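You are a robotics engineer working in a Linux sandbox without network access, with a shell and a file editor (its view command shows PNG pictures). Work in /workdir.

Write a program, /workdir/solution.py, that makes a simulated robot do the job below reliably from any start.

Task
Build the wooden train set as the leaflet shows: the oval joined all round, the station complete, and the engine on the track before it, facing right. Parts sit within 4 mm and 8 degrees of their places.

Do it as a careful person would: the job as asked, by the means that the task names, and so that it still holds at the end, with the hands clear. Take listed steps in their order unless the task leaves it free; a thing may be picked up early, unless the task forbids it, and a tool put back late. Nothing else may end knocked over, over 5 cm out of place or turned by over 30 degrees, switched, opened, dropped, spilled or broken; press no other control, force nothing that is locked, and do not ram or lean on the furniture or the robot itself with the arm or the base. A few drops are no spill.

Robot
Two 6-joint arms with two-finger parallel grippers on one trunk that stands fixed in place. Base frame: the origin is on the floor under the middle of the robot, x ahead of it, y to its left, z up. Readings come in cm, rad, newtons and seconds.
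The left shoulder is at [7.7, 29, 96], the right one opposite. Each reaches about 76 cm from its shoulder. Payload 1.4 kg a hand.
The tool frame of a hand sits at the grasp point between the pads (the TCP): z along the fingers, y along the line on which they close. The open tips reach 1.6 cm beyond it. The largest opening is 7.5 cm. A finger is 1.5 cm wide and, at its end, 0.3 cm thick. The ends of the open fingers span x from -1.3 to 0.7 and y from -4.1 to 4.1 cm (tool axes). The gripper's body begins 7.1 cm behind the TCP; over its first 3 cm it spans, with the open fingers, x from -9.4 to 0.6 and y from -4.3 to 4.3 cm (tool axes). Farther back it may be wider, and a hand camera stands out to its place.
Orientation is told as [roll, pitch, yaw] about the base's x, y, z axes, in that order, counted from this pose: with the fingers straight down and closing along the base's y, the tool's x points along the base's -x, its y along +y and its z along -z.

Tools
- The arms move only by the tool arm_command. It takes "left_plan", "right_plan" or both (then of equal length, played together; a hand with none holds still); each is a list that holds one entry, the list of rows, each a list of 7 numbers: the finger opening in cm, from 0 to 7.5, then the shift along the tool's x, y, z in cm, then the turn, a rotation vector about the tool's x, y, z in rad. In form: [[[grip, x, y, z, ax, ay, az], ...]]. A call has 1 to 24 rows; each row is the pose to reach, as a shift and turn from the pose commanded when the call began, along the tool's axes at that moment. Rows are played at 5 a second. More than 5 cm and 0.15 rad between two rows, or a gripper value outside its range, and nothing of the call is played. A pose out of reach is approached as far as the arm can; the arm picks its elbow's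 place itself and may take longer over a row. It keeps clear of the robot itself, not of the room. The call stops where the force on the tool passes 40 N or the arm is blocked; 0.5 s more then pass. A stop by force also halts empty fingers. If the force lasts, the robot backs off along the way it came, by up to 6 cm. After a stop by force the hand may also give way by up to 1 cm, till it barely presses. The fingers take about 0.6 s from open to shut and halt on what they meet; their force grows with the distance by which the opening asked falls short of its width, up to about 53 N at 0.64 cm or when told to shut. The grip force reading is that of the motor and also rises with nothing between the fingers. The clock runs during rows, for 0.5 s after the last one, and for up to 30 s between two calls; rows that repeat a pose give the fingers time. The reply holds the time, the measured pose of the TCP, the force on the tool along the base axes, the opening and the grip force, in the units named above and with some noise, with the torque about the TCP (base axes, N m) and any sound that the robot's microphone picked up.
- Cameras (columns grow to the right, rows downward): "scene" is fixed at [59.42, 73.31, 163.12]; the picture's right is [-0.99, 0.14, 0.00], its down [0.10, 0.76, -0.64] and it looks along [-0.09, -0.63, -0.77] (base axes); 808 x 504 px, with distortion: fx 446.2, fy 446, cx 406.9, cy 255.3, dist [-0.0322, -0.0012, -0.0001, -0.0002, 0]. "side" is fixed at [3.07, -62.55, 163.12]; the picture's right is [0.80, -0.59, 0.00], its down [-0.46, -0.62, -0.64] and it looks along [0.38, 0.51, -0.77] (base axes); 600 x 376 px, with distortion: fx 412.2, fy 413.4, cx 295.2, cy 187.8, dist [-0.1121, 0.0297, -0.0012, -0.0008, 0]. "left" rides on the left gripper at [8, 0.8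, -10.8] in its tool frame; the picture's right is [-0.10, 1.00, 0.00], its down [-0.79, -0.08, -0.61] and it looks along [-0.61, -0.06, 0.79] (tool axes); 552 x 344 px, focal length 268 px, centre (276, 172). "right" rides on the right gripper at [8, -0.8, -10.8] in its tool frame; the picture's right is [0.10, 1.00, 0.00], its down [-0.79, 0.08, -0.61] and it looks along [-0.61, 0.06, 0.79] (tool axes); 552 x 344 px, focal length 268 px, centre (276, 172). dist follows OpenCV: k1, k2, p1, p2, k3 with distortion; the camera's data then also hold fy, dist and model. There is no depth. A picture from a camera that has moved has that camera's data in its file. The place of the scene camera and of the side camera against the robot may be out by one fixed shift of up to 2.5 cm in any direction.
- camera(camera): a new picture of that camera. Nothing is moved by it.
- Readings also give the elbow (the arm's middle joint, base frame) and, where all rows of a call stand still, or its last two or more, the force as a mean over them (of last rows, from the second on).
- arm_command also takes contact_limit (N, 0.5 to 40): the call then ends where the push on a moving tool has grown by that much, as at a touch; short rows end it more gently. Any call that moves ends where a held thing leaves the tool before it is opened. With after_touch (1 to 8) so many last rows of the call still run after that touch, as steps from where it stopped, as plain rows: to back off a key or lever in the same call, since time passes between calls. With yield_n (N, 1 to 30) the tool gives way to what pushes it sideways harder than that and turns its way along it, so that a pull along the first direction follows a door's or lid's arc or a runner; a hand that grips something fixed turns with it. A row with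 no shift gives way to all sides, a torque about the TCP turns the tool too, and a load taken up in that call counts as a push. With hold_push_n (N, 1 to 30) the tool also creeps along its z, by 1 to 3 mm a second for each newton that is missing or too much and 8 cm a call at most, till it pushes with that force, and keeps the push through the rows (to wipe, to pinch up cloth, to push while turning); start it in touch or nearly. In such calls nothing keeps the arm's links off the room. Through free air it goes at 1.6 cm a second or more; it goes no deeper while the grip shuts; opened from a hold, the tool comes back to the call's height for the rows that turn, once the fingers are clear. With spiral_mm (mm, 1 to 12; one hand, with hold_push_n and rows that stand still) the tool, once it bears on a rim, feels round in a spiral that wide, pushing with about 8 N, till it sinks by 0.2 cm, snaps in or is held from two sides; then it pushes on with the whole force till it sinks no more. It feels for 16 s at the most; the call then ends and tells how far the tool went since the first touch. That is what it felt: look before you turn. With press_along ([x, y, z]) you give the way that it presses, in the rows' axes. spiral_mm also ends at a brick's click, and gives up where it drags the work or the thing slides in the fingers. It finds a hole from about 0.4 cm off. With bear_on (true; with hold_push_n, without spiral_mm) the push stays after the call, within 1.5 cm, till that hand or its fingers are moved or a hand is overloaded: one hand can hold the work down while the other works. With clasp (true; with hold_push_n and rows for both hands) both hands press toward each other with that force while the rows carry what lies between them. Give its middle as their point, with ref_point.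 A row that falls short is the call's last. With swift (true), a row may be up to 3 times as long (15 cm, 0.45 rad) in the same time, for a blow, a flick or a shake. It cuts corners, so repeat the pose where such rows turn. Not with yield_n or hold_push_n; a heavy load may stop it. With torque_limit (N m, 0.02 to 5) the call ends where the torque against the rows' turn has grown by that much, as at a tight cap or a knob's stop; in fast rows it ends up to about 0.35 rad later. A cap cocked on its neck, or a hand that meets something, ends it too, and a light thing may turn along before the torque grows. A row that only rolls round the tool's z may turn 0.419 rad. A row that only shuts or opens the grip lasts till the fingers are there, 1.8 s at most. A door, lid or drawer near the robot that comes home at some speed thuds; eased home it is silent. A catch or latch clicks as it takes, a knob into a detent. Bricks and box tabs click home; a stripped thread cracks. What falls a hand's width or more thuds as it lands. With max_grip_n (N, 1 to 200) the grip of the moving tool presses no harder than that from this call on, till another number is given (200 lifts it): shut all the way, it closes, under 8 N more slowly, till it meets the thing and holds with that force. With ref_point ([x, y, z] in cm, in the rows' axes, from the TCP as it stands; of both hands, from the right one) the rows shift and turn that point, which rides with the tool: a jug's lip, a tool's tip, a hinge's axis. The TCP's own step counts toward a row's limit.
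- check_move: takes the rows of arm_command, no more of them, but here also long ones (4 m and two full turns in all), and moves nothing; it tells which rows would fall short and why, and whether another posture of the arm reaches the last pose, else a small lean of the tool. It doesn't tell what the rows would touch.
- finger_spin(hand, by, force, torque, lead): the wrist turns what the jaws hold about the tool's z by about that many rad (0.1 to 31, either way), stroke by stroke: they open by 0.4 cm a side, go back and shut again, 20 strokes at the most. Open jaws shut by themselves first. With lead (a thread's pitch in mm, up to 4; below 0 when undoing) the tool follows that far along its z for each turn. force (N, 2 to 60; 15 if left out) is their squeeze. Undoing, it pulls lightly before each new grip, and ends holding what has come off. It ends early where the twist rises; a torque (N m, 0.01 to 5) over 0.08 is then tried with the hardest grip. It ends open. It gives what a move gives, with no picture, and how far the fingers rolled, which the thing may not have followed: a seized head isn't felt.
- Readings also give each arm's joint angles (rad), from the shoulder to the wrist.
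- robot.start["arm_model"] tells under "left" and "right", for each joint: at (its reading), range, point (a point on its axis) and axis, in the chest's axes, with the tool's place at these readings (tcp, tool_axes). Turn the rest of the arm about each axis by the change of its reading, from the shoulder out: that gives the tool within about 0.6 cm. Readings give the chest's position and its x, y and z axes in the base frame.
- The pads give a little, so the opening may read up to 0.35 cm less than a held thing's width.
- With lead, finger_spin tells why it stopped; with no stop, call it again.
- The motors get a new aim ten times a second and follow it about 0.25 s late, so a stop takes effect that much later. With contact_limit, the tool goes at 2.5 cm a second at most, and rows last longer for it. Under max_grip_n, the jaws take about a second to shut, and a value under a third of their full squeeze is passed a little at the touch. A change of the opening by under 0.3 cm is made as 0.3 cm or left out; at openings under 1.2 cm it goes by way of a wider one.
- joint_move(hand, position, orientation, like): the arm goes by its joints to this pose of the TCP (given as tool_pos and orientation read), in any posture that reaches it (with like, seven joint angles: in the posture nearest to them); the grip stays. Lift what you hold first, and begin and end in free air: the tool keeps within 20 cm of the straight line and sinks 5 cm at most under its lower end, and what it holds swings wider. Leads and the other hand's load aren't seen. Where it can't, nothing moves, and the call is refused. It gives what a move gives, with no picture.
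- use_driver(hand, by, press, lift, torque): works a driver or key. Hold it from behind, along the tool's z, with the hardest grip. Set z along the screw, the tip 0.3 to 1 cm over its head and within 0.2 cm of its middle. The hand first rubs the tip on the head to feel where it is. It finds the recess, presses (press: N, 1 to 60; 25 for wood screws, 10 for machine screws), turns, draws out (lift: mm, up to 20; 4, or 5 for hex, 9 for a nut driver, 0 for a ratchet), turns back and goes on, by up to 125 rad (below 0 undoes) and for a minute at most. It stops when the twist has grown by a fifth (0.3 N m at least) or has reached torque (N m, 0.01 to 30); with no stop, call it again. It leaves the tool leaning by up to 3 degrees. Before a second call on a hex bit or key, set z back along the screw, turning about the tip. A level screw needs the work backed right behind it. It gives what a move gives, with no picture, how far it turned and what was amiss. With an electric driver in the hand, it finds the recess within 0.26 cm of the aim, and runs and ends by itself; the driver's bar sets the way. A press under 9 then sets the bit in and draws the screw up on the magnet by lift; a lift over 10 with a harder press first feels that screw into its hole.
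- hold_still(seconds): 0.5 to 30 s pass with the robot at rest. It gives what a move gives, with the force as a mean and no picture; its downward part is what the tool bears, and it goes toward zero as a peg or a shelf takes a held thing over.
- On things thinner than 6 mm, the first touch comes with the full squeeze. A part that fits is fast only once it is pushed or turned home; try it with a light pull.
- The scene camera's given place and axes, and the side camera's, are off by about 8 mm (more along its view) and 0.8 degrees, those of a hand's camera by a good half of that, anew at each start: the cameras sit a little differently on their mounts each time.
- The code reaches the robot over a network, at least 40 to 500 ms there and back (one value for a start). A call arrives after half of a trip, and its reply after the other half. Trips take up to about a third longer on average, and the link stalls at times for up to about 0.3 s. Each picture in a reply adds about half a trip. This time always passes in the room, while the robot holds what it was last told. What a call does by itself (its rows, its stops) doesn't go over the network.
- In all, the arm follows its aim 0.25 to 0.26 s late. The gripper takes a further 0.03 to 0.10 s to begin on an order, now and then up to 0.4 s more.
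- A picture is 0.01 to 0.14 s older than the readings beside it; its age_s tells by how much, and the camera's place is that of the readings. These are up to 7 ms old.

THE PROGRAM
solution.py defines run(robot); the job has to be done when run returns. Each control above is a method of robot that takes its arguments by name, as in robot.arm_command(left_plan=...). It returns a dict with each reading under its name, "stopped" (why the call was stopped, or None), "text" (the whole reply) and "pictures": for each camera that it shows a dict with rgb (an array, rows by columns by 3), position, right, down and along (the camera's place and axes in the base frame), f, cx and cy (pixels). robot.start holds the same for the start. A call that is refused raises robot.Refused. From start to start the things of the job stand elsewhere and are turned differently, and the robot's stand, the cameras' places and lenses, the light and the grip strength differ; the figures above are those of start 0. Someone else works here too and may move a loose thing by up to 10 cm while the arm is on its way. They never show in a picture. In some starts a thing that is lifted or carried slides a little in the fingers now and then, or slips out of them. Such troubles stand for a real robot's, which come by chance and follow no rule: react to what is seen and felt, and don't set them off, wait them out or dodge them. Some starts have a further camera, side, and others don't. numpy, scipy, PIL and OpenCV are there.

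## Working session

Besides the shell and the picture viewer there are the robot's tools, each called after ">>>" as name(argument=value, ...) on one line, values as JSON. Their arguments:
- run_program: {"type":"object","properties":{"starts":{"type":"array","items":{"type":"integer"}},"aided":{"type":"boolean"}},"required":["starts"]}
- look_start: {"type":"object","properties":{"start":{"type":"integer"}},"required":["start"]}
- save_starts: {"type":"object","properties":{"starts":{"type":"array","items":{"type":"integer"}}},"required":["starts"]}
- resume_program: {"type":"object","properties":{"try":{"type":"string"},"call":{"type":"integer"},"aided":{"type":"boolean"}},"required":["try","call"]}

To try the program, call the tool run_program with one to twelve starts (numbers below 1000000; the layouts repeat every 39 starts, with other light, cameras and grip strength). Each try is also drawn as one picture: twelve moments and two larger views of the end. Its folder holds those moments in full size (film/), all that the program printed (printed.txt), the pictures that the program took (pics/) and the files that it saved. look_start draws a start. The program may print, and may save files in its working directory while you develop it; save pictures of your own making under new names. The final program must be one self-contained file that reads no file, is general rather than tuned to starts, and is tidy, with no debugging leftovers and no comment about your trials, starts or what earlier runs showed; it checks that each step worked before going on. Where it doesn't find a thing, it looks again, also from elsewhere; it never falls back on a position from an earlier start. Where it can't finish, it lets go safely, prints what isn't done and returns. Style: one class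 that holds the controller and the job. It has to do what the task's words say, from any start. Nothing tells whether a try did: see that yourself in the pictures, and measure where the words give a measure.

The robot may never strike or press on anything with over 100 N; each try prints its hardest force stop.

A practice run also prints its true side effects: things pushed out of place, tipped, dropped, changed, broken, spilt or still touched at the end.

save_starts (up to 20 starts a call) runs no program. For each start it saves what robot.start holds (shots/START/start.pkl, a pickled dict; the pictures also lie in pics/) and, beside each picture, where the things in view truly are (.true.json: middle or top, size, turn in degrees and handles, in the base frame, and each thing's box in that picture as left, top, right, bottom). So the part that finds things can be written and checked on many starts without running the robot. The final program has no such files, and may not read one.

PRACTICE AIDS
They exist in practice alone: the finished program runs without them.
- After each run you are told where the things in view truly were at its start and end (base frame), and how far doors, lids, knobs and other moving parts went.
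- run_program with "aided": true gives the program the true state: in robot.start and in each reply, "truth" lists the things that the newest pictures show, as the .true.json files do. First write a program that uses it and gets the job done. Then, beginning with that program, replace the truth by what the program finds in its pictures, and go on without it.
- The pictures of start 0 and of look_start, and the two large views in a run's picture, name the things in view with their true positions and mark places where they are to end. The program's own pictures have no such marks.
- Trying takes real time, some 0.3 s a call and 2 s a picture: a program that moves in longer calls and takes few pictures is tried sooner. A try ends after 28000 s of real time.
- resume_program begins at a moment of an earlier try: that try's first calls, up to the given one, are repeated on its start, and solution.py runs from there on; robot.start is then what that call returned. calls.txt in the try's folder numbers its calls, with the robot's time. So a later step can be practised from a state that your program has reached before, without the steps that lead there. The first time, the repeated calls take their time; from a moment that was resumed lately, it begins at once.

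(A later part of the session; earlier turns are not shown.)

```bash
cd /workdir && ls && wc -l src/* && cat src/10_head* src/20_arm*
```

```text
D.npy
__pycache__
an1.py
an10.py
an2.py
an3.py
an4.py
an5.py
an6.py
an7.py
an8.py
an9.py
build.py
cl.py
col.py
core.py
dev
dims.py
dv.py
ed.py
fing.pkl
kin.py
kin2.py
lc.py
lg.sh
lv.py
mont.py
obs.pkl
obs.py
p1.py
pics
rect.py
replay.py
resume.txt
runs
shape.py
shots
side.py
solution.py
src
src_v1
src_v2
start0
t1.py
t10.py
t11.py
t12.py
t13.py
t14.py
t15.py
t16.py
t17.py
t18.py
t19.py
t2.py
t20.py
t21.py
t22.py
t23.py
t24.py
t25.py
t26.py
t27.py
t28.py
t29.py
t3.py
t4.py
t5.py
t6.py
t7.py
t8.py
t9.py
tr.py
tr.sh
v
   90 src/10_head.py
  110 src/20_arm.py
  231 src/30_models.py
  340 src/40_vision.py
   66 src/45_leaflet.py
  432 src/50_class.py
  600 src/60_work.py
 1869 total
"""Builds the wooden train set as its leaflet shows it.

The hand cameras fit models of the parts to the edges in their pictures. One Kalman filter holds
the places of all parts together with the errors of both arms and camera mounts, so every picture
also calibrates the robot. Each part is steered into its seat by sight and checked afterwards.

Lengths are in cm, angles in rad. The world frame is the base frame with z = 0 on the table top.
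Poses are 4 x 4 matrices. A twist is a turn about the origin of a pose and a shift, in world axes.
"""
from collections import Counter
from itertools import product
from types import SimpleNamespace as Record

import cv2
import numpy as np
from scipy.linalg import block_diag
from scipy.spatial import ConvexHull
from scipy.spatial.transform import Rotation

PI = np.pi


# ------------------------------------------------------------------------------------------ poses

def turn(axis, angle):
    """The pose that is turned about axis 0, 1 or 2; an array of angles gives an array of poses."""
    angle = np.asarray(angle, float)
    i, j = (axis + 1) % 3, (axis + 2) % 3
    pose = np.tile(np.eye(4), angle.shape + (1, 1))
    pose[..., i, i] = pose[..., j, j] = np.cos(angle)
    pose[..., j, i] = np.sin(angle)
    pose[..., i, j] = -np.sin(angle)
    return pose


def shift(x=0.0, y=0.0, z=0.0):
    vector = np.stack(np.broadcast_arrays(x, y, z), -1)
    pose = np.tile(np.eye(4), vector.shape[:-1] + (1, 1))
    pose[..., :3, 3] = vector
    return pose


def flat(x, y, yaw):
    return shift(x, y) @ turn(2, yaw)


def yaw_of(pose):
    return np.arctan2(pose[..., 1, 0], pose[..., 0, 0])


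def wrap(angle, period=2 * PI):
    return (angle + period / 2) % period - period / 2


def inverse(pose):
    return np.linalg.inv(pose)


def carry(pose, points):
    """Points given in the frame of a pose (or of each of many poses), in the frame outside."""
    return np.asarray(points) @ np.swapaxes(pose[..., :3, :3], -1, -2) + pose[..., None, :3, 3]


def nudge(pose, twist):
    moved = pose.copy()
    moved[:3, :3] = Rotation.from_rotvec(twist[:3]).as_matrix() @ pose[:3, :3]
    moved[:3, 3] += twist[3:]
    return moved


def twist_to(goal, pose):
    spin = Rotation.from_matrix(goal[:3, :3] @ pose[:3, :3].T).as_rotvec()
    return np.r_[spin, goal[:3, 3] - pose[:3, 3]]


def twists_about(axes, pivots, origin):
    """The twists at an origin (as columns) of unit turns about axes through pivots."""
    return np.vstack([axes.T, np.cross(axes, origin - pivots).T])


def frame_twists(pose, origin):
    """The twists at an origin of unit turns about and shifts along the axes of a pose."""
    axes = pose[:3, :3]
    return np.hstack([twists_about(axes.T, pose[:3, 3], origin), np.vstack([0 * axes, axes])])


def variances(*sigmas):
    return np.diag(np.hstack(sigmas) ** 2)


# ------------------------------------------------------------------------------------------- arms

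TABLE_HEIGHT = 74.0
SIDES = {"left": 1, "right": -1}
DOWN = np.diag([-1.0, 1.0, -1.0, 1.0])
SHOULDER = np.array([6.0, 30.0, 96.0 - TABLE_HEIGHT])
SHOULDER_OFFSET, UPPER_ARM, FOREARM, WRIST = 2.0, 26.4, (24.5, 6.0), 7.4
HAND = (4.4, 16.63)
JOINT_LOW = np.array([-2.4, -1.45, 0.42, -1.48, 0.15, -2.0])
JOINT_HIGH = np.array([2.4, 1.95, 2.98, 1.48, 2.99, 2.0])
LINK_MASSES = np.array([1.5, 1.0, 0.45, 0.9])
DEAD_BAND = np.array([0.0027, 0.007, 0.0035, 0.0025, 0.0023, 0.0038])
JOINT_PLAY = np.array([0.0022, 0.0008, 0.0008, 0.0008, 0.0015, 0.0015])
OFFSET_DRIFT, BENT_ELBOW = 0.0006, 0.95
TIP, FULL_OPENING = 1.6, 7.5

# The robot keeps its hands off its trunk, a slab between these corners, and off a ball at each
# shoulder. For that a hand counts as some balls: x, y, z and radius.
TRUNK, SHOULDER_RADIUS = ((-14.5, -41.5, 5.0), (14.5, 41.5, 11.4)), 4.0
HAND_BALLS = np.array([(x, side * y, z, radius) for side in (-1, 1) for x, y, z, radius in (
    (-8.8, 4.6, -8.1, 3.5), (8.7, 0.6, -12.9, 2.8), (-2.2, 3.0, -5.8, 5.7), (-0.5, 3.7, -0.8, 3.3))])

# An arm's errors: offsets, sag per unit of load and present play of its joints; twists of its base
# and of its camera's mount.
OFFSETS, SAG, PLAY, BASE, MOUNT = (slice(6 * i, 6 * i + 6) for i in range(5))
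ERROR_MEAN = np.r_[np.zeros(7), 0.0005, 0.0005, 0.01, 0.016, np.zeros(19)]
ERROR_SIGMA = np.r_[[0.025] * 6, 1e-6, 0.001, 0.0015, 0.006, 0.008, 1e-6, JOINT_PLAY,
                    0.012, 0.012, 0.005, 0.3, 0.3, 0.6, [0.007] * 3, 0.5, 0.5, 0.9]


def links(side, joints):
    """The frames after each joint and that of the tool, for one set of joint angles or many."""
    q = np.moveaxis(np.asarray(joints, float), -1, 0)
    frames = [shift(*SHOULDER * [1, side, 1]) @ turn(2, -side * q[0])]
    for step in (shift(SHOULDER_OFFSET) @ turn(1, q[1]),
                 shift(z=UPPER_ARM) @ turn(1, q[2] - PI / 2),
                 shift(FOREARM[0], 0, FOREARM[1]) @ turn(1, q[3] - PI / 2),
                 shift(z=-WRIST) @ turn(0, side * (q[4] - PI / 2)),
                 turn(2, side * q[5]),
                 shift(-HAND[0], 0, -HAND[1]) @ DOWN):
        frames.append(frames[-1] @ step)
    return frames


def joint_axes(side, frames):
    """The axis of each joint and a point on it."""
    columns, signs = (2, 1, 1, 1, 0, 2), (-side, 1, 1, 1, side, side)
    axes = [sign * frame[:3, column] for frame, column, sign in zip(frames, columns, signs)]
    return np.array(axes), np.array([frame[:3, 3] for frame in frames[:6]])


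def joint_loads(side, joints):
    """The torque of the arm's weight on each joint, in N m."""
    frames = links(side, joints)
    axes, pivots = joint_axes(side, frames)
    centres = np.array([pivots[1:3].mean(0), pivots[2:4].mean(0), pivots[4],
                        pivots[4] + 8 * frames[6][:3, 2]])
    weights = np.outer(LINK_MASSES, [0, 0, -0.0981])
    beyond = [np.array([1, 2, 3, 5]) >= joint for joint in range(6)]
    return np.array([np.cross(centres[borne] - pivot, weights[borne]).sum(0) @ axis
                     for axis, pivot, borne in zip(axes, pivots, beyond)])


def solve_joints(side, tool):
    """The joint angles, elbow up, for a pose of the tool or many. Out of reach, the arm stretches
    toward it, with the elbow just beyond its limit."""
    wrist = carry(tool, [[-HAND[0], 0, -HAND[1]]])[..., 0, :] - SHOULDER * [1, side, 1]
    azimuth = np.arctan2(wrist[..., 1], wrist[..., 0])
    local = turn(2, -azimuth) @ tool @ DOWN
    pitch = np.arctan2(local[..., 0, 2], local[..., 2, 2])
    lean = -np.arcsin(np.clip(local[..., 1, 2], -1, 1))
    roll = np.arctan2(local[..., 1, 0], local[..., 1, 1])
    out = np.hypot(wrist[..., 0], wrist[..., 1]) - SHOULDER_OFFSET + WRIST * np.sin(pitch)
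    up = wrist[..., 2] + WRIST * np.cos(pitch)
    forearm = np.hypot(*FOREARM)
    cosine = (out ** 2 + up ** 2 - UPPER_ARM ** 2 - forearm ** 2) / (2 * UPPER_ARM * forearm)
    bend = np.arccos(np.clip(cosine, -1, 0.985))
    shoulder = np.arctan2(out, up) - np.arctan2(forearm * np.sin(bend),
                                                UPPER_ARM + forearm * np.cos(bend))
    elbow = bend + np.arctan2(FOREARM[1], FOREARM[0])
    return np.stack([-side * azimuth, shoulder, elbow, wrap(pitch - shoulder - elbow + PI),
                     PI / 2 + side * lean, side * roll], -1)


def tool_at(side, joints):
    return links(side, joints)[6]


def body_room(side, joints):
    """How far a hand is from the robot's own body."""
    frames = links(side, joints)
    centres = carry(frames[6], HAND_BALLS[:, :3])
    trunk = np.linalg.norm(centres - centres.clip(*TRUNK), axis=-1)
    shoulder = np.linalg.norm(centres - frames[1][..., None, :3, 3], axis=-1) - SHOULDER_RADIUS
    return (np.minimum(trunk, shoulder) - HAND_BALLS[:, 3]).min(-1)


def joint_room(joints):
    """How far the joints are from their limits."""
    return np.minimum(joints - JOINT_LOW, JOINT_HIGH - joints).min(-1)


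def awkwardness(side, joints):
    """A cost for being near a joint's limit, the robot's body or full stretch."""
    room, body = joint_room(joints), body_room(side, joints)
    costs = (0.06 / np.minimum(room, body / 16).clip(0.025) + (0.4 - body).clip(0)
             + 2 * (BENT_ELBOW - joints[..., 2]).clip(0))
    return np.where((room > 0.05) & (body > -0.5), costs, np.inf)
```

```bash
cd /workdir && cat src/30_models*
```

```text
# ------------------------------------------------------------------------------ shapes of the parts

WOOD, BLUE, RED, WHITE, YELLOW, BLACK, LEAF, BARK, CLOTH = range(9)
# For each paint: a mix of red, green and blue, and the least value that this has on the paint, in
# the open and in the shadow of a hand.
PAINT_MIX = np.array([[1, 0, 0], [0, 0, 1], [1, -1, 0], [0.5, -0.85, 0.5], [1, 0, -1],
                      [-0.2, -0.7, -0.1], [-1.7, 1.3, 0], [1.2, -1.2, 0]], np.float32)
PAINT_LEAST = np.array([[95, 90, 15, 0, 40, -125, 10, -12], [43, 40, 2, -2, 12, -125, -12, -12]])
# Mixes for brightness and for the two ways in which a colour can differ from that of the cloth.
TONES = np.array([[0.25, 0.5, 0.25], [1.5, -1.17, 0], [0, -1.02, 1.5]], np.float32)
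CLOTH_COLOUR = np.array([90, 115, 78], np.float32)
SIGHT, HAND_SHADOW, SHADED_WOOD = 58.0, 21.0, 125

TRACK_TOP, TRACK_WIDTH, HALF_STRAIGHT, RADIUS, HALF_BEND = 1.2, 4.0, 7.2, 10.0, PI / 8
JOINT_CENTRE, PEG, NECK, SOCKET, SLOT, END_GAP = 1.15, 0.577, 0.32, 0.7, 0.42, 0.02
RAILS = ((-2.0, 1), (-1.6, -1), (-1.0, 1), (1.0, -1), (1.6, 1), (2.0, -1))
PLATFORM_TOP, PLATFORM, LEDGE = 1.8, (9.2, 2.6, 11.6), 6.5
HOLE, HOLE_DEPTH, GROOVE, ROOF_SOCKET = 0.8, 1.3, 0.3, 0.8
POST_HOLES, TREE_HOLES, SIGNAL_HOLE = ((-3, 6), (3, 6)), ((-7.5, 10), (7.5, 10)), (7.5, 4)
RED_LAMP = np.array([0, -0.75, 6.15])
TILTS, ROUND = np.radians([0, 10, 20, -15, 32, -32, 44, -46, 50, 56, 62]), 12
SKEWS = (0.0, -0.3, 0.3, -0.5, 0.5, -0.65, 0.65)


def solid(paint, points):
    """A convex body: its corners and the planes that bound it."""
    hull = ConvexHull(points)
    return Record(paint=paint, points=hull.points[hull.vertices],
                  planes=np.unique(hull.equations.round(5), axis=0))


def block(paint, xs, ys, zs, bevel=0.0):
    corners = np.array(list(product(xs, ys, zs)), float)
    inward = bevel * np.sign(corners.mean(0) - corners)
    return solid(paint, np.vstack([corners + inward * (1 - axis) for axis in np.eye(3)]))


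def lathe(paint, profile, pose=np.eye(4)):
    """A body of revolution about the z axis of a pose, from pairs of radius and height."""
    angles = np.arange(20) * PI / 10
    return solid(paint, carry(pose, [(1.008 * radius * np.cos(a), 1.008 * radius * np.sin(a), z)
                                     for radius, z in profile for a in angles]))


def line(start, end):
    """Samples of an edge that has the face on its left: x, y and the outward normal."""
    start, span = np.array(start, float), np.subtract(end, start)
    length = np.linalg.norm(span)
    count = max(1, round(length / 0.22) - 1)
    points = start + np.outer(np.arange(1, count + 1) / (count + 1), span)
    return np.c_[points, np.tile([span[1] / length, -span[0] / length], (count, 1))]


def arc(centre, radius, first, last):
    angles = np.linspace(first, last, round(abs(last - first) * radius / 0.22) + 1)[1:-1]
    radial = np.c_[np.cos(angles), np.sin(angles)]
    return np.c_[centre + radius * radial, np.sign(last - first) * radial]


def lay(samples, pose, height, paint, worth=1):
    """Edge samples in the plane z = height of a pose: point and outward normal, both in space,
    the paint of their face, and their worth in telling whether a model fits."""
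    return np.c_[carry(pose, np.c_[samples[:, :2], np.full(len(samples), height)]),
                 samples[:, 2:] @ pose[:3, :2].T, np.tile([paint, worth], (len(samples), 1))]


def along_track(kind, distance):
    """The pose on the centre line of a piece of track at a distance from its middle."""
    if kind == "curve":
        return shift(y=RADIUS) @ turn(2, distance / RADIUS) @ shift(y=-RADIUS)
    return shift(distance)


def track_end(kind, sign):
    """The peg end (sign 1) or the socket end (sign -1) of a piece of track."""
    return along_track(kind, sign * (RADIUS * HALF_BEND if kind == "curve" else HALF_STRAIGHT))


def track_edges(kind):
    if kind == "curve":
        rails = [arc((0, RADIUS), RADIUS - y, -PI / 2 - way * HALF_BEND, -PI / 2 + way * HALF_BEND)
                 for y, way in RAILS]
    else:
        rails = [line((-way * HALF_STRAIGHT, y), (way * HALF_STRAIGHT, y)) for y, way in RAILS]
    edges = [lay(np.vstack(rails), np.eye(4), TRACK_TOP, WOOD)]
    for sign, radius, half in ((1, PEG, NECK), (-1, SOCKET, SLOT)):
        spans = ((-2, -1.6), (-1, -half), (half, 1), (1.6, 2))
        faces = [line(*[(-sign * END_GAP, y) for y in span[::sign]]) for span in spans]
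        sides = [line(*[(x, side * half) for x in (0, 0.6)[::-side * sign]]) for side in (-1, 1)]
        head = arc((JOINT_CENTRE, 0), radius, -2.5 * sign, 2.5 * sign)
        edges += [lay(np.vstack(faces + sides), track_end(kind, sign), TRACK_TOP, WOOD),
                  lay(head, track_end(kind, sign), TRACK_TOP, WOOD, len(edges[0]) / 40)]
    return np.vstack(edges)


def track_solids(kind):
    count = 3 if kind == "curve" else 1
    half = RADIUS * HALF_BEND if kind == "curve" else HALF_STRAIGHT
    section = list(product([0], (-2, 2), (0, TRACK_TOP)))
    cuts = carry(along_track(kind, np.linspace(-half, half, 2 * count + 1)), section)
    peg = carry(track_end(kind, 1), [(x, side * y, z) for x, y in ((0, NECK), (1.2, PEG), (1.7, 0.2))
                                     for side in (-1, 1) for z in (0, TRACK_TOP)])
    bodies = [cuts[2 * i:2 * i + 3].reshape(-1, 3) for i in range(count)]
    return [solid(WOOD, points) for points in bodies + [peg]]


def platform_edges():
    half, front, back = PLATFORM
    corners = [(LEDGE, 2), (LEDGE, front), (half, front), (half, back), (-half, back),
               (-half, front), (-LEDGE, front), (-LEDGE, 2)]
    rims = [arc(hole, HOLE, 2 * PI, 0) for hole in POST_HOLES + TREE_HOLES + (SIGNAL_HOLE,)]
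    sides = [line(*pair) for pair in zip(corners, corners[1:])]
    return lay(np.vstack(rims + sides), np.eye(4), PLATFORM_TOP, BLUE)


def dowel(paint, height):
    return lathe(paint, ((0.65, 0), (0.75, 0.1), (0.75, height - 0.1), (0.65, height)))


def engine_solids():
    wheels = [lathe(BLACK, ((1.0, -0.2), (1.0, 0.2)), shift(x, y, 1.0) @ turn(0, PI / 2))
              for x, y in product((-2.1, 2.1), (-1.3, 1.3))]
    boiler = ((1.0, -0.65), (1.15, -0.5), (1.15, 3.25), (1.0, 3.4))
    return wheels + [block(BLACK, (-3.6, 3.6), (-0.9, 0.9), (0.6, 2.1), 0.1),
                     block(RED, (-3.62, -0.87), (-1.4, 1.4), (2.1, 4.7), 0.19),
                     lathe(RED, boiler, shift(z=3.0) @ turn(1, PI / 2)),
                     lathe(BLACK, ((0.49, 4.1), (0.49, 5.22), (0.41, 5.3)), shift(2.3))]


def grasp(width, sites, sides, tilts=TILTS, skew=0.0, extra=0.0):
    """A way to hold a part: its grips, which are poses of the tool in the part's frame, and their
    costs. The fingertips stand at a site (a pose and its cost), come from one of so many sides,
    and tilt about the closing line. Fingers that come askew swing the part round as they close."""
    choices = list(product(sites, range(sides), tilts))
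    grips = [site @ turn(2, 2 * PI * side / sides)
             @ shift(0.3 * np.sin(tilt), 0, 0.45 * abs(np.sin(tilt)))
             @ turn(1, -tilt) @ DOWN @ shift(0.1, 0, -TIP) for (site, _), side, tilt in choices]
    swings = [site @ turn(2, skew) @ inverse(site) for (site, _), _, _ in choices]
    costs = [extra + cost + 2.5 * abs(tilt) for (_, cost), _, tilt in choices]
    return Record(width=width, opening=min(width + 1.4 + 3.5 * abs(skew), FULL_OPENING), skew=skew,
                  grips=np.array(grips), swings=np.array(swings), costs=np.array(costs))


def flat_grasps(width, sites, sides, tilts=TILTS, ends=()):
    """The plain grasp of a part with flat sides, and spare ones: askew, or at its very ends."""
    return [grasp(width, sites, sides, tilts)] + [
        grasp(width, [*sites, *ends], sides, tilts, skew, 1.5 + 2 * abs(skew)) for skew in SKEWS]


def bar_grasps(kind, width, distances, end):
    sites = [(along_track(kind, distance) @ shift(z=0.2), 0.15 * abs(distance))
             for distance in distances]
    ends = [(along_track(kind, distance) @ shift(z=0.2), 2.0) for distance in (-end, end)]
    return flat_grasps(width, sites, 2, TILTS[:9], ends)


def model(solids, key, grasps=(), count=1, folds=1, edges=None):
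    """A kind of part: its bodies, the paint to look for, its grasps (the first being the one to
    seat it with), how many the set has, in how many turns it looks the same, and the edges of its
    top faces if these are to be fitted instead of its outline."""
    points = np.vstack([body.points for body in solids])
    low, high = points.min(0), points.max(0)
    grid = [np.linspace(low[i], high[i], int((high - low)[i] / 1.3) + 2) for i in (0, 1)]
    return Record(solids=solids, key=key, grasps=grasps, count=count, folds=folds, edges=edges,
                  points=points, centre=(low + high) / 2, sole=np.array(list(product(*grid, [0.0]))))


MODELS = {
    "station": model(
        track_solids("straight")
        + [block(BLUE, (-PLATFORM[0], PLATFORM[0]), PLATFORM[1:], (0, PLATFORM_TOP)),
           block(BLUE, (-LEDGE, LEDGE), (2, PLATFORM[1]), (0, PLATFORM_TOP))],
        BLUE, [grasp(4.35, [(shift(0, 6, PLATFORM_TOP - 0.5) @ turn(2, PI / 2), 0)], 2, TILTS[:4])],
        edges=np.vstack([track_edges("straight"), platform_edges()])),
    "curve": model(track_solids("curve"), WOOD, bar_grasps("curve", 4.0, range(-2, 3), 3.0),
                   count=8, edges=track_edges("curve")),
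    "straight": model(track_solids("straight"), WOOD,
                      bar_grasps("straight", 4.0, range(-4, 5, 2), 5.8), edges=track_edges("straight")),
    "engine": model(engine_solids(), RED, flat_grasps(2.8, [(shift(-2.2, 0, 2.9), 0)], 2)),
    "roof": model([solid(RED, [(x, side * y, z) for x, side in product((-4.8, 4.8), (-1, 1))
                               for y, z in ((2.1, 0), (2.1, 1.2), (0, 2.6))])],
                  RED, bar_grasps("roof", 4.2, (-2, 0, 2), 3.4), folds=2),
    "signal": model([dowel(YELLOW, 4.1), block(BLACK, (-0.75, 0.75), (-0.75, 0.75), (4, 7), 0.13)],
                    YELLOW, flat_grasps(1.5, [(shift(z=4.8), 0)], 4)),
    "post": model([dowel(WHITE, 6.0)], WHITE, [grasp(1.5, [(shift(z=4.0), 0)], ROUND)], count=2,
                  folds=ROUND),
    "tree": model([dowel(BARK, 2.7),
                   lathe(LEAF, ((1.38, 2.6), (1.57, 2.83), (1.49, 4.08), (0.29, 6.6)))],
                  LEAF, [grasp(3.15, [(shift(z=2.2), 0)], ROUND)], count=2, folds=ROUND),
}


# ------------------------------------------------------------------------------- shape of the hand

# Sections of a finger from its tip up: z in the tool's frame, x of its back edge, and how far its
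# inner and outer faces lie beyond half the opening. All have the same front edge.
FINGER = np.array([(1.5, -0.46, 0, 0.27), (0.9, -1.07, 0, 0.46), (-0.9, -2.67, 0.06, 0.76),
                   (-2.6, -4.42, 0.22, 1.46), (-4.6, -6.2, 0.3, 2.31), (-5.6, -7.2, 0.3, 2.7)])
FINGER_FRONT, CAMERA = 0.52, (8.0, 0.0, -10.8)


def finger_corners(section, opening, side):
    z, back, inner, outer = section
    return [(x, side * (opening / 2 + y), z) for x, y in
            ((back, inner), (FINGER_FRONT, inner), (FINGER_FRONT, outer), (back, inner + 0.2))]


def finger_solids(opening):
    return [solid(BLACK, finger_corners(low, opening, side) + finger_corners(high, opening, side))
            for side in (-1, 1) for low, high in zip(FINGER, FINGER[1:])]


def palm_solid(opening):
    half = max(4.3, opening / 2 + 2.8)
    return block(BLACK, (-9.4, 1.0), (-half, half), (-8.5, -6.2))


def hand_points(opening):
    """Points all over the lower side of a hand, its camera and its wrist."""
    heights = np.r_[np.arange(TIP, -1, -0.4), np.arange(-1.3, -5.6, -0.8)]
    sections = np.c_[heights, np.array([np.interp(-heights, -FINGER[:, 0], column)
                                        for column in FINGER.T[1:]]).T]
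    corners = np.array([finger_corners(section, opening, side)
                        for section in sections for side in (-1, 1)])
    half = max(4.3, opening / 2 + 3.0)
    palm = [(x, y, min(-5.6, x + 2.0)) for x in np.linspace(-9.6, 1, 9)
            for y in np.linspace(-half, half, 10)]
    camera = CAMERA + np.array(list(product((-1.6, 0, 1.6), (-2.2, 0, 2.2), (-1.6, 1.6))))
    wrist = list(product((-10.5, 2), (-6, 6), (-13, -20, -28)))
    return np.vstack([corners[:, [0, 1, 2]].reshape(-1, 3), corners.mean(1), palm, camera, wrist])
```

```bash
cd /workdir && cat src/40_vision*
```

```text
# --------------------------------------------------------------------------------------- pictures

GUESS_SPREAD = variances(0.05, 0.05, 0.15, 1.0, 1.0, 0.5)
SEAT_SPREAD = variances(0.02, 0.02, 0.04, 0.25, 0.25, 0.1)


def cloth_colour(rgb):
    """The usual colour of the table's green cloth in a picture, or None if it shows too little."""
    pixels = cv2.blur(rgb, (5, 5))[::3, ::3].reshape(-1, 3).astype(np.float32)
    green = (pixels[:, 1] > 1.1 * pixels[:, [0, 2]].max(1)) & (pixels[:, 1] > 25)
    return np.median(pixels[green], 0) if green.mean() > 0.1 else None


def paint_labels(colour):
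    """The paint of each pixel of a picture that is balanced on the cloth; -1 for none."""
    red, green, blue = cv2.split(colour + 6)
    warm, cold = np.log(red / green), np.log(blue / green)
    rules = {
        RED: ((warm > 0.55) & (cold > -0.25) | (warm > 0.9)) & (red > 60),
        YELLOW: (warm > 0) & (warm < 0.5) & (cold < -0.74) & (red > 90),
        WOOD: (warm > 0.02) & (warm < 0.55) & (cold < -0.22) & (red > 50),
        BLUE: (cold > 0.05) & (warm < -0.02) & (green > 65),
        WHITE: (abs(warm - 0.04) < 0.16) & (cold > -0.2) & (green > 120),
        LEAF: (warm < -0.46) & (green > 45),
        CLOTH: (warm < -0.1) & (cold < -0.18) & (green > 30),
        BLACK: green < 70,
    }
    return np.select(list(rules.values()), list(rules), -1).astype(np.int8)


def project(view, points):
    local = (points - view.pose[:3, 3]) @ view.pose[:3, :3]
    return view.focal * local[..., :2] / np.maximum(local[..., 2:], 0.5) + view.centre


def rays(view, pixels):
    """Directions through pixels, scaled to a depth of 1."""
    local = np.c_[(np.atleast_2d(pixels) - view.centre) / view.focal, np.ones(np.size(pixels) // 2)]
    return local @ view.pose[:3, :3].T


def depth(view, points):
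    return (points - view.pose[:3, 3]) @ view.pose[:3, 2]


def at_height(view, pixel, height):
    """Where the ray through a pixel comes down to a height."""
    ray, eye = rays(view, pixel)[0], view.pose[:3, 3]
    return eye + ray * (height - eye[2]) / min(ray[2], -0.05)


def lookup(image, pixels, outside):
    """The values of an image at pixels."""
    column, row = np.moveaxis(np.rint(pixels).astype(int), -1, 0)
    inside = (column > 1) & (row > 1) & (column < image.shape[1] - 2) & (row < image.shape[0] - 2)
    return np.where(inside, image[row * inside, column * inside], outside)


def entry_depths(view, solids, pose, pixels):
    """For each pixel and each solid, the depth at which the ray enters it, or infinity."""
    planes = np.vstack([body.planes for body in solids])
    starts = np.cumsum([0] + [len(body.planes) for body in solids[:-1]])
    eye = carry(inverse(pose), [view.pose[:3, 3]])[0]
    rate = rays(view, pixels) @ pose[:3, :3] @ planes[:, :3].T
    crossing = -(planes[:, :3] @ eye + planes[:, 3]) / np.where(rate == 0, 1e-9, rate)
    enter = np.maximum.reduceat(np.where(rate < 0, crossing, -np.inf), starts, 1)
    leave = np.minimum.reduceat(np.where(rate >= 0, crossing, np.inf), starts, 1)
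    return np.where((enter < leave) & (enter > 0), enter, np.inf)


def fill(canvas, pixels, value):
    hull = cv2.convexHull(np.rint(np.clip(pixels, -3000, 3000) * 8).astype(np.int32))
    cv2.fillConvexPoly(canvas, hull, value, shift=3)


def grow(mask, pixels):
    return cv2.dilate(mask.astype(np.uint8), np.ones((2 * pixels + 1,) * 2, np.uint8)) > 0


def cover(view, solids, pose):
    """The mask of the pixels that solids cover."""
    canvas = np.zeros(view.labels.shape, np.uint8)
    for body in solids:
        fill(canvas, project(view, carry(pose, body.points)), 1)
    return canvas > 0


def outline(view, solids, pose):
    """The edges that solids show where their outlines part one paint from another."""
    found = []
    for index, body in enumerate(solids):
        points = carry(pose, body.points)
        pixels = project(view, points)
        ring = cv2.convexHull(pixels.astype(np.float32), returnPoints=False).ravel()
        ring = np.r_[ring, ring[0]]
        spans = np.diff(pixels[ring], axis=0)
        lengths = np.linalg.norm(spans, axis=1) + 1e-9
        ends = np.cumsum(lengths)
        marks = np.arange(1.0, ends[-1], max(2.0, ends[-1] / 140))
        side = np.searchsorted(ends, marks)
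        rest = ((ends[side] - marks) / lengths[side])[:, None]
        found.append(np.c_[rest * points[ring[side]] + (1 - rest) * points[ring[side + 1]],
                           spans[side][:, ::-1] * [1, -1] / lengths[side, None],
                           np.full(len(side), index)])
    found = np.vstack(found)
    points, normals, owners = found[:, :3], found[:, 3:5], found[:, 5].astype(int)
    paints = np.array([body.paint for body in solids])
    if len(solids) > 1:
        pixels, others = project(view, points), owners[:, None] != np.arange(len(solids))
        before = entry_depths(view, solids, pose, pixels) < depth(view, points)[:, None] - 0.04
        beside = np.isfinite(entry_depths(view, solids, pose, pixels + 1.5 * normals))
        keep = ~(others & (before | beside & (paints == paints[owners, None]))).any(1)
        points, normals, owners = points[keep], normals[keep], owners[keep]
    return points, normals, paints[owners], np.ones(len(points))


def model_edges(view, shape, pose):
    """Points on the edges that a model shows: with normals in the picture, paints and worth."""
    if shape.edges is None:
        return outline(view, shape.solids, pose)
    edges = shape.edges[::1 + int(depth(view, pose[:3, 3]) > 28)]
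    points = carry(pose, edges[:, :3])
    tangents = np.cross([0, 0, 1], edges[:, 3:6]) @ pose[:3, :3].T
    pixels = project(view, points)
    normals = (project(view, points + 0.01 * tangents) - pixels)[:, ::-1] * [-1, 1]
    normals /= np.linalg.norm(normals, axis=1, keepdims=True) + 1e-12
    keep = entry_depths(view, shape.solids[-2:], pose, pixels).min(1) > depth(view, points) - 0.25
    return points[keep], normals[keep], edges[keep, 6].astype(int), edges[keep, 7]


def in_sight(view, points, others):
    """Which points are in the picture and not behind the gripper or others (solids and pose)."""
    pixels, depths = project(view, points), depth(view, points)
    seen = ~lookup(view.hidden, pixels, True) & (depths > 3)
    for solids, pose in others:
        if seen.any():
            seen[seen] = entry_depths(view, solids, pose, pixels[seen]).min(1) > depths[seen] - 0.25
    return seen


def best_peaks(slope, offsets, allowed, reach):
    """In each row of slopes, the offset of the allowed peak that is both high and near, or NaN."""
    before, here, after = slope[:, :-2], slope[:, 1:-1], slope[:, 2:]
    peaks = (here >= before) & (here > after) & (here > 4.5) & (abs(offsets) <= reach) & allowed
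    merit = np.where(peaks, np.sqrt(abs(here)) * np.exp(-0.7 * (offsets / reach) ** 2), 0)
    best = np.arange(len(slope)), merit.argmax(1)
    bend = np.minimum(before[best] - 2 * here[best] + after[best], -1e-6)
    fine = offsets[best[1]] + 0.25 * (before[best] - after[best]) / bend
    return np.where(merit[best] > 0, fine, np.nan)


def find_edges(view, points, normals, paints, reach):
    """Along each normal, how far off the paint ends in the picture; NaN where it does not.

    Top faces and black end where their mix falls, other paints at any change of colour. Shaded
    wood may be no brighter than the cloth; it then ends where its hue does."""
    pixels = project(view, points)
    least = PAINT_LEAST[(depth(view, points) < HAND_SHADOW).astype(int), paints]
    steps = np.arange(-np.ceil(reach) - 3, np.ceil(reach) + 3.1, 0.5)
    grid = (pixels[:, None] + steps[:, None] * normals[:, None]).astype(np.float32)
    aside = (0.8 * normals[:, None, ::-1] * [1, -1]).astype(np.float32)
    colours = sum(cv2.remap(view.colour, grid + k * aside, None, cv2.INTER_LINEAR,
                            borderMode=cv2.BORDER_REPLICATE) for k in (-1, 0, 1)) / 3
    level = np.einsum("nsc,nc->ns", colours, PAINT_MIX[paints])
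    falls = (colours[:, 2:-4] - colours[:, 4:-2]) @ TONES.T
    slope = np.where(np.isin(paints, (WOOD, BLUE, BLACK))[:, None],
                     level[:, 2:-4] - level[:, 4:-2], np.linalg.norm(falls, axis=2))
    painted = level[:, 1:-7] > least[:, None]
    found = best_peaks(slope, steps[4:-4], painted, reach)
    shaded = painted & (level[:, 1:-7] < SHADED_WOOD) & (paints == WOOD)[:, None]
    return np.where(np.isnan(found), best_peaks(falls[..., 1], steps[4:-4], shaded, reach), found)


def edge_motion(view, points, normals, origin):
    """How far edges move along their normals in the picture for unit twists at an origin."""
    pull = np.c_[normals * view.focal, -((project(view, points) - view.centre) * normals).sum(1)]
    pull = pull @ view.pose[:3, :3].T / depth(view, points)[:, None]
    return np.c_[np.cross(points - origin, pull), pull]


def fit_model(view, shape, expected, spread, others=(), start=None, reach=4.0):
    """Lays a model on the edges in a picture, given its expected pose and that twist's covariance.

    Gives the pose, what the edges alone say about it (information and pull, for twists from the
    expected pose), the share of the edges in sight and the share of those that were found."""
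    pose = expected if start is None else start
    prior = np.linalg.inv(block_diag(spread, 0.2 ** 2))
    swell = 0.0
    for reach in np.maximum(reach * np.array([1, 0.8, 0.55, 0.35, 0.2]), 1.6):
        points, normals, paints, worth = model_edges(view, shape, pose)
        seen = in_sight(view, points, others)
        if seen.sum() < 12:
            return None
        sight, worth = worth[seen].sum() / worth.sum(), worth[seen]
        points, normals, paints = points[seen], normals[seen], paints[seen]
        offsets = find_edges(view, points, normals, paints, reach)
        found = np.isfinite(offsets)
        if found.sum() < 8:
            return Record(pose=pose, sight=sight, quality=0.0, matches=0, surprise=0.0)
        motion = np.c_[edge_motion(view, points, normals, pose[:3, 3]), np.ones(len(points))][found]
        here = np.r_[twist_to(pose, expected), 0]
        wanted = offsets[found] + motion @ here
        twist = np.r_[here[:6], swell]
        for scale in np.maximum(reach * np.array([0.5, 0.3, 0.2, 0.15]), 0.3):
            weights = 1 / (1 + ((wanted - motion @ twist) / scale) ** 2) ** 2 / 0.45 ** 2
            information = motion.T @ (weights[:, None] * motion)
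            pull = motion.T @ (weights * wanted)
            twist = np.linalg.solve(information + prior, pull)
        pose, swell = nudge(expected, twist[:6]), twist[6]
    matches = worth[found][abs(wanted - motion @ twist) < 0.7]
    share = information[:6, 6] / (information[6, 6] + prior[6, 6])
    return Record(pose=pose, information=information[:6, :6] - np.outer(share, information[6, :6]),
                  pull=pull[:6] - share * pull[6], sight=sight, matches=len(matches),
                  quality=matches.sum() / worth.sum(),
                  surprise=twist[:6] @ prior[:6, :6] @ twist[:6])


def match_template(view, shape, pose, mask, reach):
    """Slides the key paint of a model over a mask of that paint, by up to reach pixels.

    Gives how well they overlap at best and the pose, at the same height, for that place."""
    bodies = sorted(shape.solids, key=lambda body: -depth(view, carry(pose, body.points)).mean())
    corners = project(view, carry(pose, shape.points))
    low = np.floor(corners.min(0)).astype(int) - 4
    size = np.ceil(corners.max(0)).astype(int) + 5 - low
    if size.max() > 500:
        return 0.0, pose
    canvas = np.zeros(size[::-1], np.uint8)
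    for body in bodies:
        fill(canvas, project(view, carry(pose, body.points)) - low, int(body.paint == shape.key))
    window = np.array([[1, 0, reach - low[0]], [0, 1, reach - low[1]]], np.float32)
    painted, clear = (cv2.warpAffine(image.astype(np.uint8), window, tuple(size + 2 * reach),
                                     flags=cv2.INTER_NEAREST) for image in (mask, ~view.hidden))
    common, around, visible = (
        cv2.matchTemplate(image, template.astype(np.uint8), cv2.TM_CCORR)
        for image, template in ((painted, canvas), (painted, grow(canvas, 3)), (clear, canvas)))
    overlap = common / (0.85 * visible + 0.15 * canvas.sum() + around - common + 1)
    row, column = np.unravel_index(overlap.argmax(), overlap.shape)
    centre = carry(pose, [shape.centre])[0]
    moved = at_height(view, project(view, centre) + [column - reach, row - reach], centre[2])
    return overlap.max(), shift(*moved - centre) @ pose


def refit(view, shape, expected, spread, others, slacks, least):
    """Fits a model at its expected pose, and with more and more slack till it fits well.

    Gives the best fit that has the least quality, or None, and how well its paint overlapped."""
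    best, overlap, across = None, 1.0, view.pose[:3, :2]
    scale = view.focal / depth(view, carry(expected, [shape.centre])[0])
    for slack in slacks:
        wider = spread + np.diag(np.square(slack)[[0, 0, 1, 2, 2, 3]])
        reach = 2.5 * scale * np.sqrt(np.trace(across.T @ wider[3:, 3:] @ across) / 2)
        for searching in (False, True)[:1 + (reach > 5 and len(slacks) > 1)]:
            start = expected
            if searching:
                overlap, start = match_template(view, shape, expected, view.labels == shape.key,
                                                min(int(reach), 60))
            fit = fit_model(view, shape, expected, wider, others, start, np.clip(reach, 3, 6))
            if fit and fit.quality > least and fit.matches > 20 and fit.surprise < 30:
                best, fit.slack, least = fit, slack, fit.quality + 0.12
                if fit.quality > 0.78:
                    return best, overlap
    return best, overlap


def blobs(mask, ground, unknown):
    """The connected patches of a mask that have cloth round a good part of their border."""
    count, index, boxes, centres = cv2.connectedComponentsWithStats(mask.astype(np.uint8))
    for label in range(1, count):
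        left, top, width, height, area = boxes[label]
        if area >= 25:
            window = np.s_[max(top - 6, 0):top + height + 6, max(left - 6, 0):left + width + 6]
            patch = index[window] == label
            border = grow(patch, 5) & ~grow(patch, 2) & ~unknown[window]
            if ground[window][border].sum() > 0.3 * border.sum():
                yield Record(centre=centres[label], area=area, size=max(width, height))


def overlap_in_picture(a, b):
    return (a.min(0) < b.max(0)).all() and (b.min(0) < a.max(0)).all()


def guess_poses(view, shape, mask, blob):
    """The few poses on the table in which a model best covers a patch of its paint."""
    place = at_height(view, blob.centre, shape.centre[2])
    size = np.ptp(shape.points, axis=0).max() * view.focal / depth(view, place)
    if (np.linalg.norm(place - view.pose[:3, 3]) > SIGHT or not 0.3 * size < blob.size < 2.5 * size
            or blob.area < 0.04 * size ** 2):
        return []
    yaws = np.arange(0, 2 * PI / shape.folds if shape.folds < ROUND else 0.1, PI / 12)
    guesses = [match_template(view, shape, flat(*place[:2], yaw) @ shift(*-shape.centre[:2]), mask,
                              int(0.4 * size) + 4) for yaw in yaws]
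    overlaps = np.array([overlap for overlap, _ in guesses])
    peaks = (overlaps >= np.roll(overlaps, 1)) & (overlaps >= np.roll(overlaps, -1)) & (overlaps > 0.45)
    return [guesses[index][1] for index in np.argsort(-overlaps) if peaks[index]][:3]


# --------------------------------------------------------------------- charts of the table from above

CELL, CORNER, GRID = 0.25, np.array([-10.0, -90.0]), (480, 720)


def cells(points):
    """The rows and columns of the chart under points."""
    index = np.rint((points[..., :2] - CORNER) / CELL).astype(int)
    return index[..., 0].clip(0, GRID[0] - 1), index[..., 1].clip(0, GRID[1] - 1)


def seen_from_above(view, mask):
    """A mask of a picture, laid on the table."""
    to_world = np.array([[0, CELL, CORNER[0]], [CELL, 0, CORNER[1]], [0, 0, 0]])
    to_world[:, 2] -= view.pose[:3, 3]
    lens = np.array([[view.focal, 0, view.centre[0]], [0, view.focal, view.centre[1]], [0, 0, 1]])
    chart = cv2.warpPerspective(mask.astype(np.uint8), lens @ view.pose[:3, :3].T @ to_world,
                                GRID[::-1], flags=cv2.INTER_NEAREST | cv2.WARP_INVERSE_MAP)
    near = np.zeros(GRID, np.uint8)
    ahead = view.pose[:3, 3] + 20 * view.pose[:3, 2]
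    cv2.circle(near, tuple(map(int, cells(ahead)[::-1])), int(52 / CELL), 1, -1)
    return (chart & near) > 0



def relief(placed):
    """A chart of the heights of some shapes, each given with its pose."""
    bodies = [carry(pose, body.points) for shape, pose in placed for body in shape.solids]
    chart = np.zeros(GRID, np.float32)
    for points in sorted(bodies, key=lambda points: points[:, 2].max()):
        fill(chart, ((points[:, :2] - CORNER) / CELL)[:, ::-1], points[:, 2].max())
    return chart


def widen(chart, margin):
    size = 2 * round(margin / CELL) + 1
    return cv2.dilate(chart, cv2.getStructuringElement(cv2.MORPH_ELLIPSE, (size, size)))


def clearance(chart, poses, points):
    """How far some points in the frame of a pose, or of each of many, stay above a chart."""
    points = carry(poses, points)
    return (points[..., 2] - chart[cells(points)]).min(-1)
```

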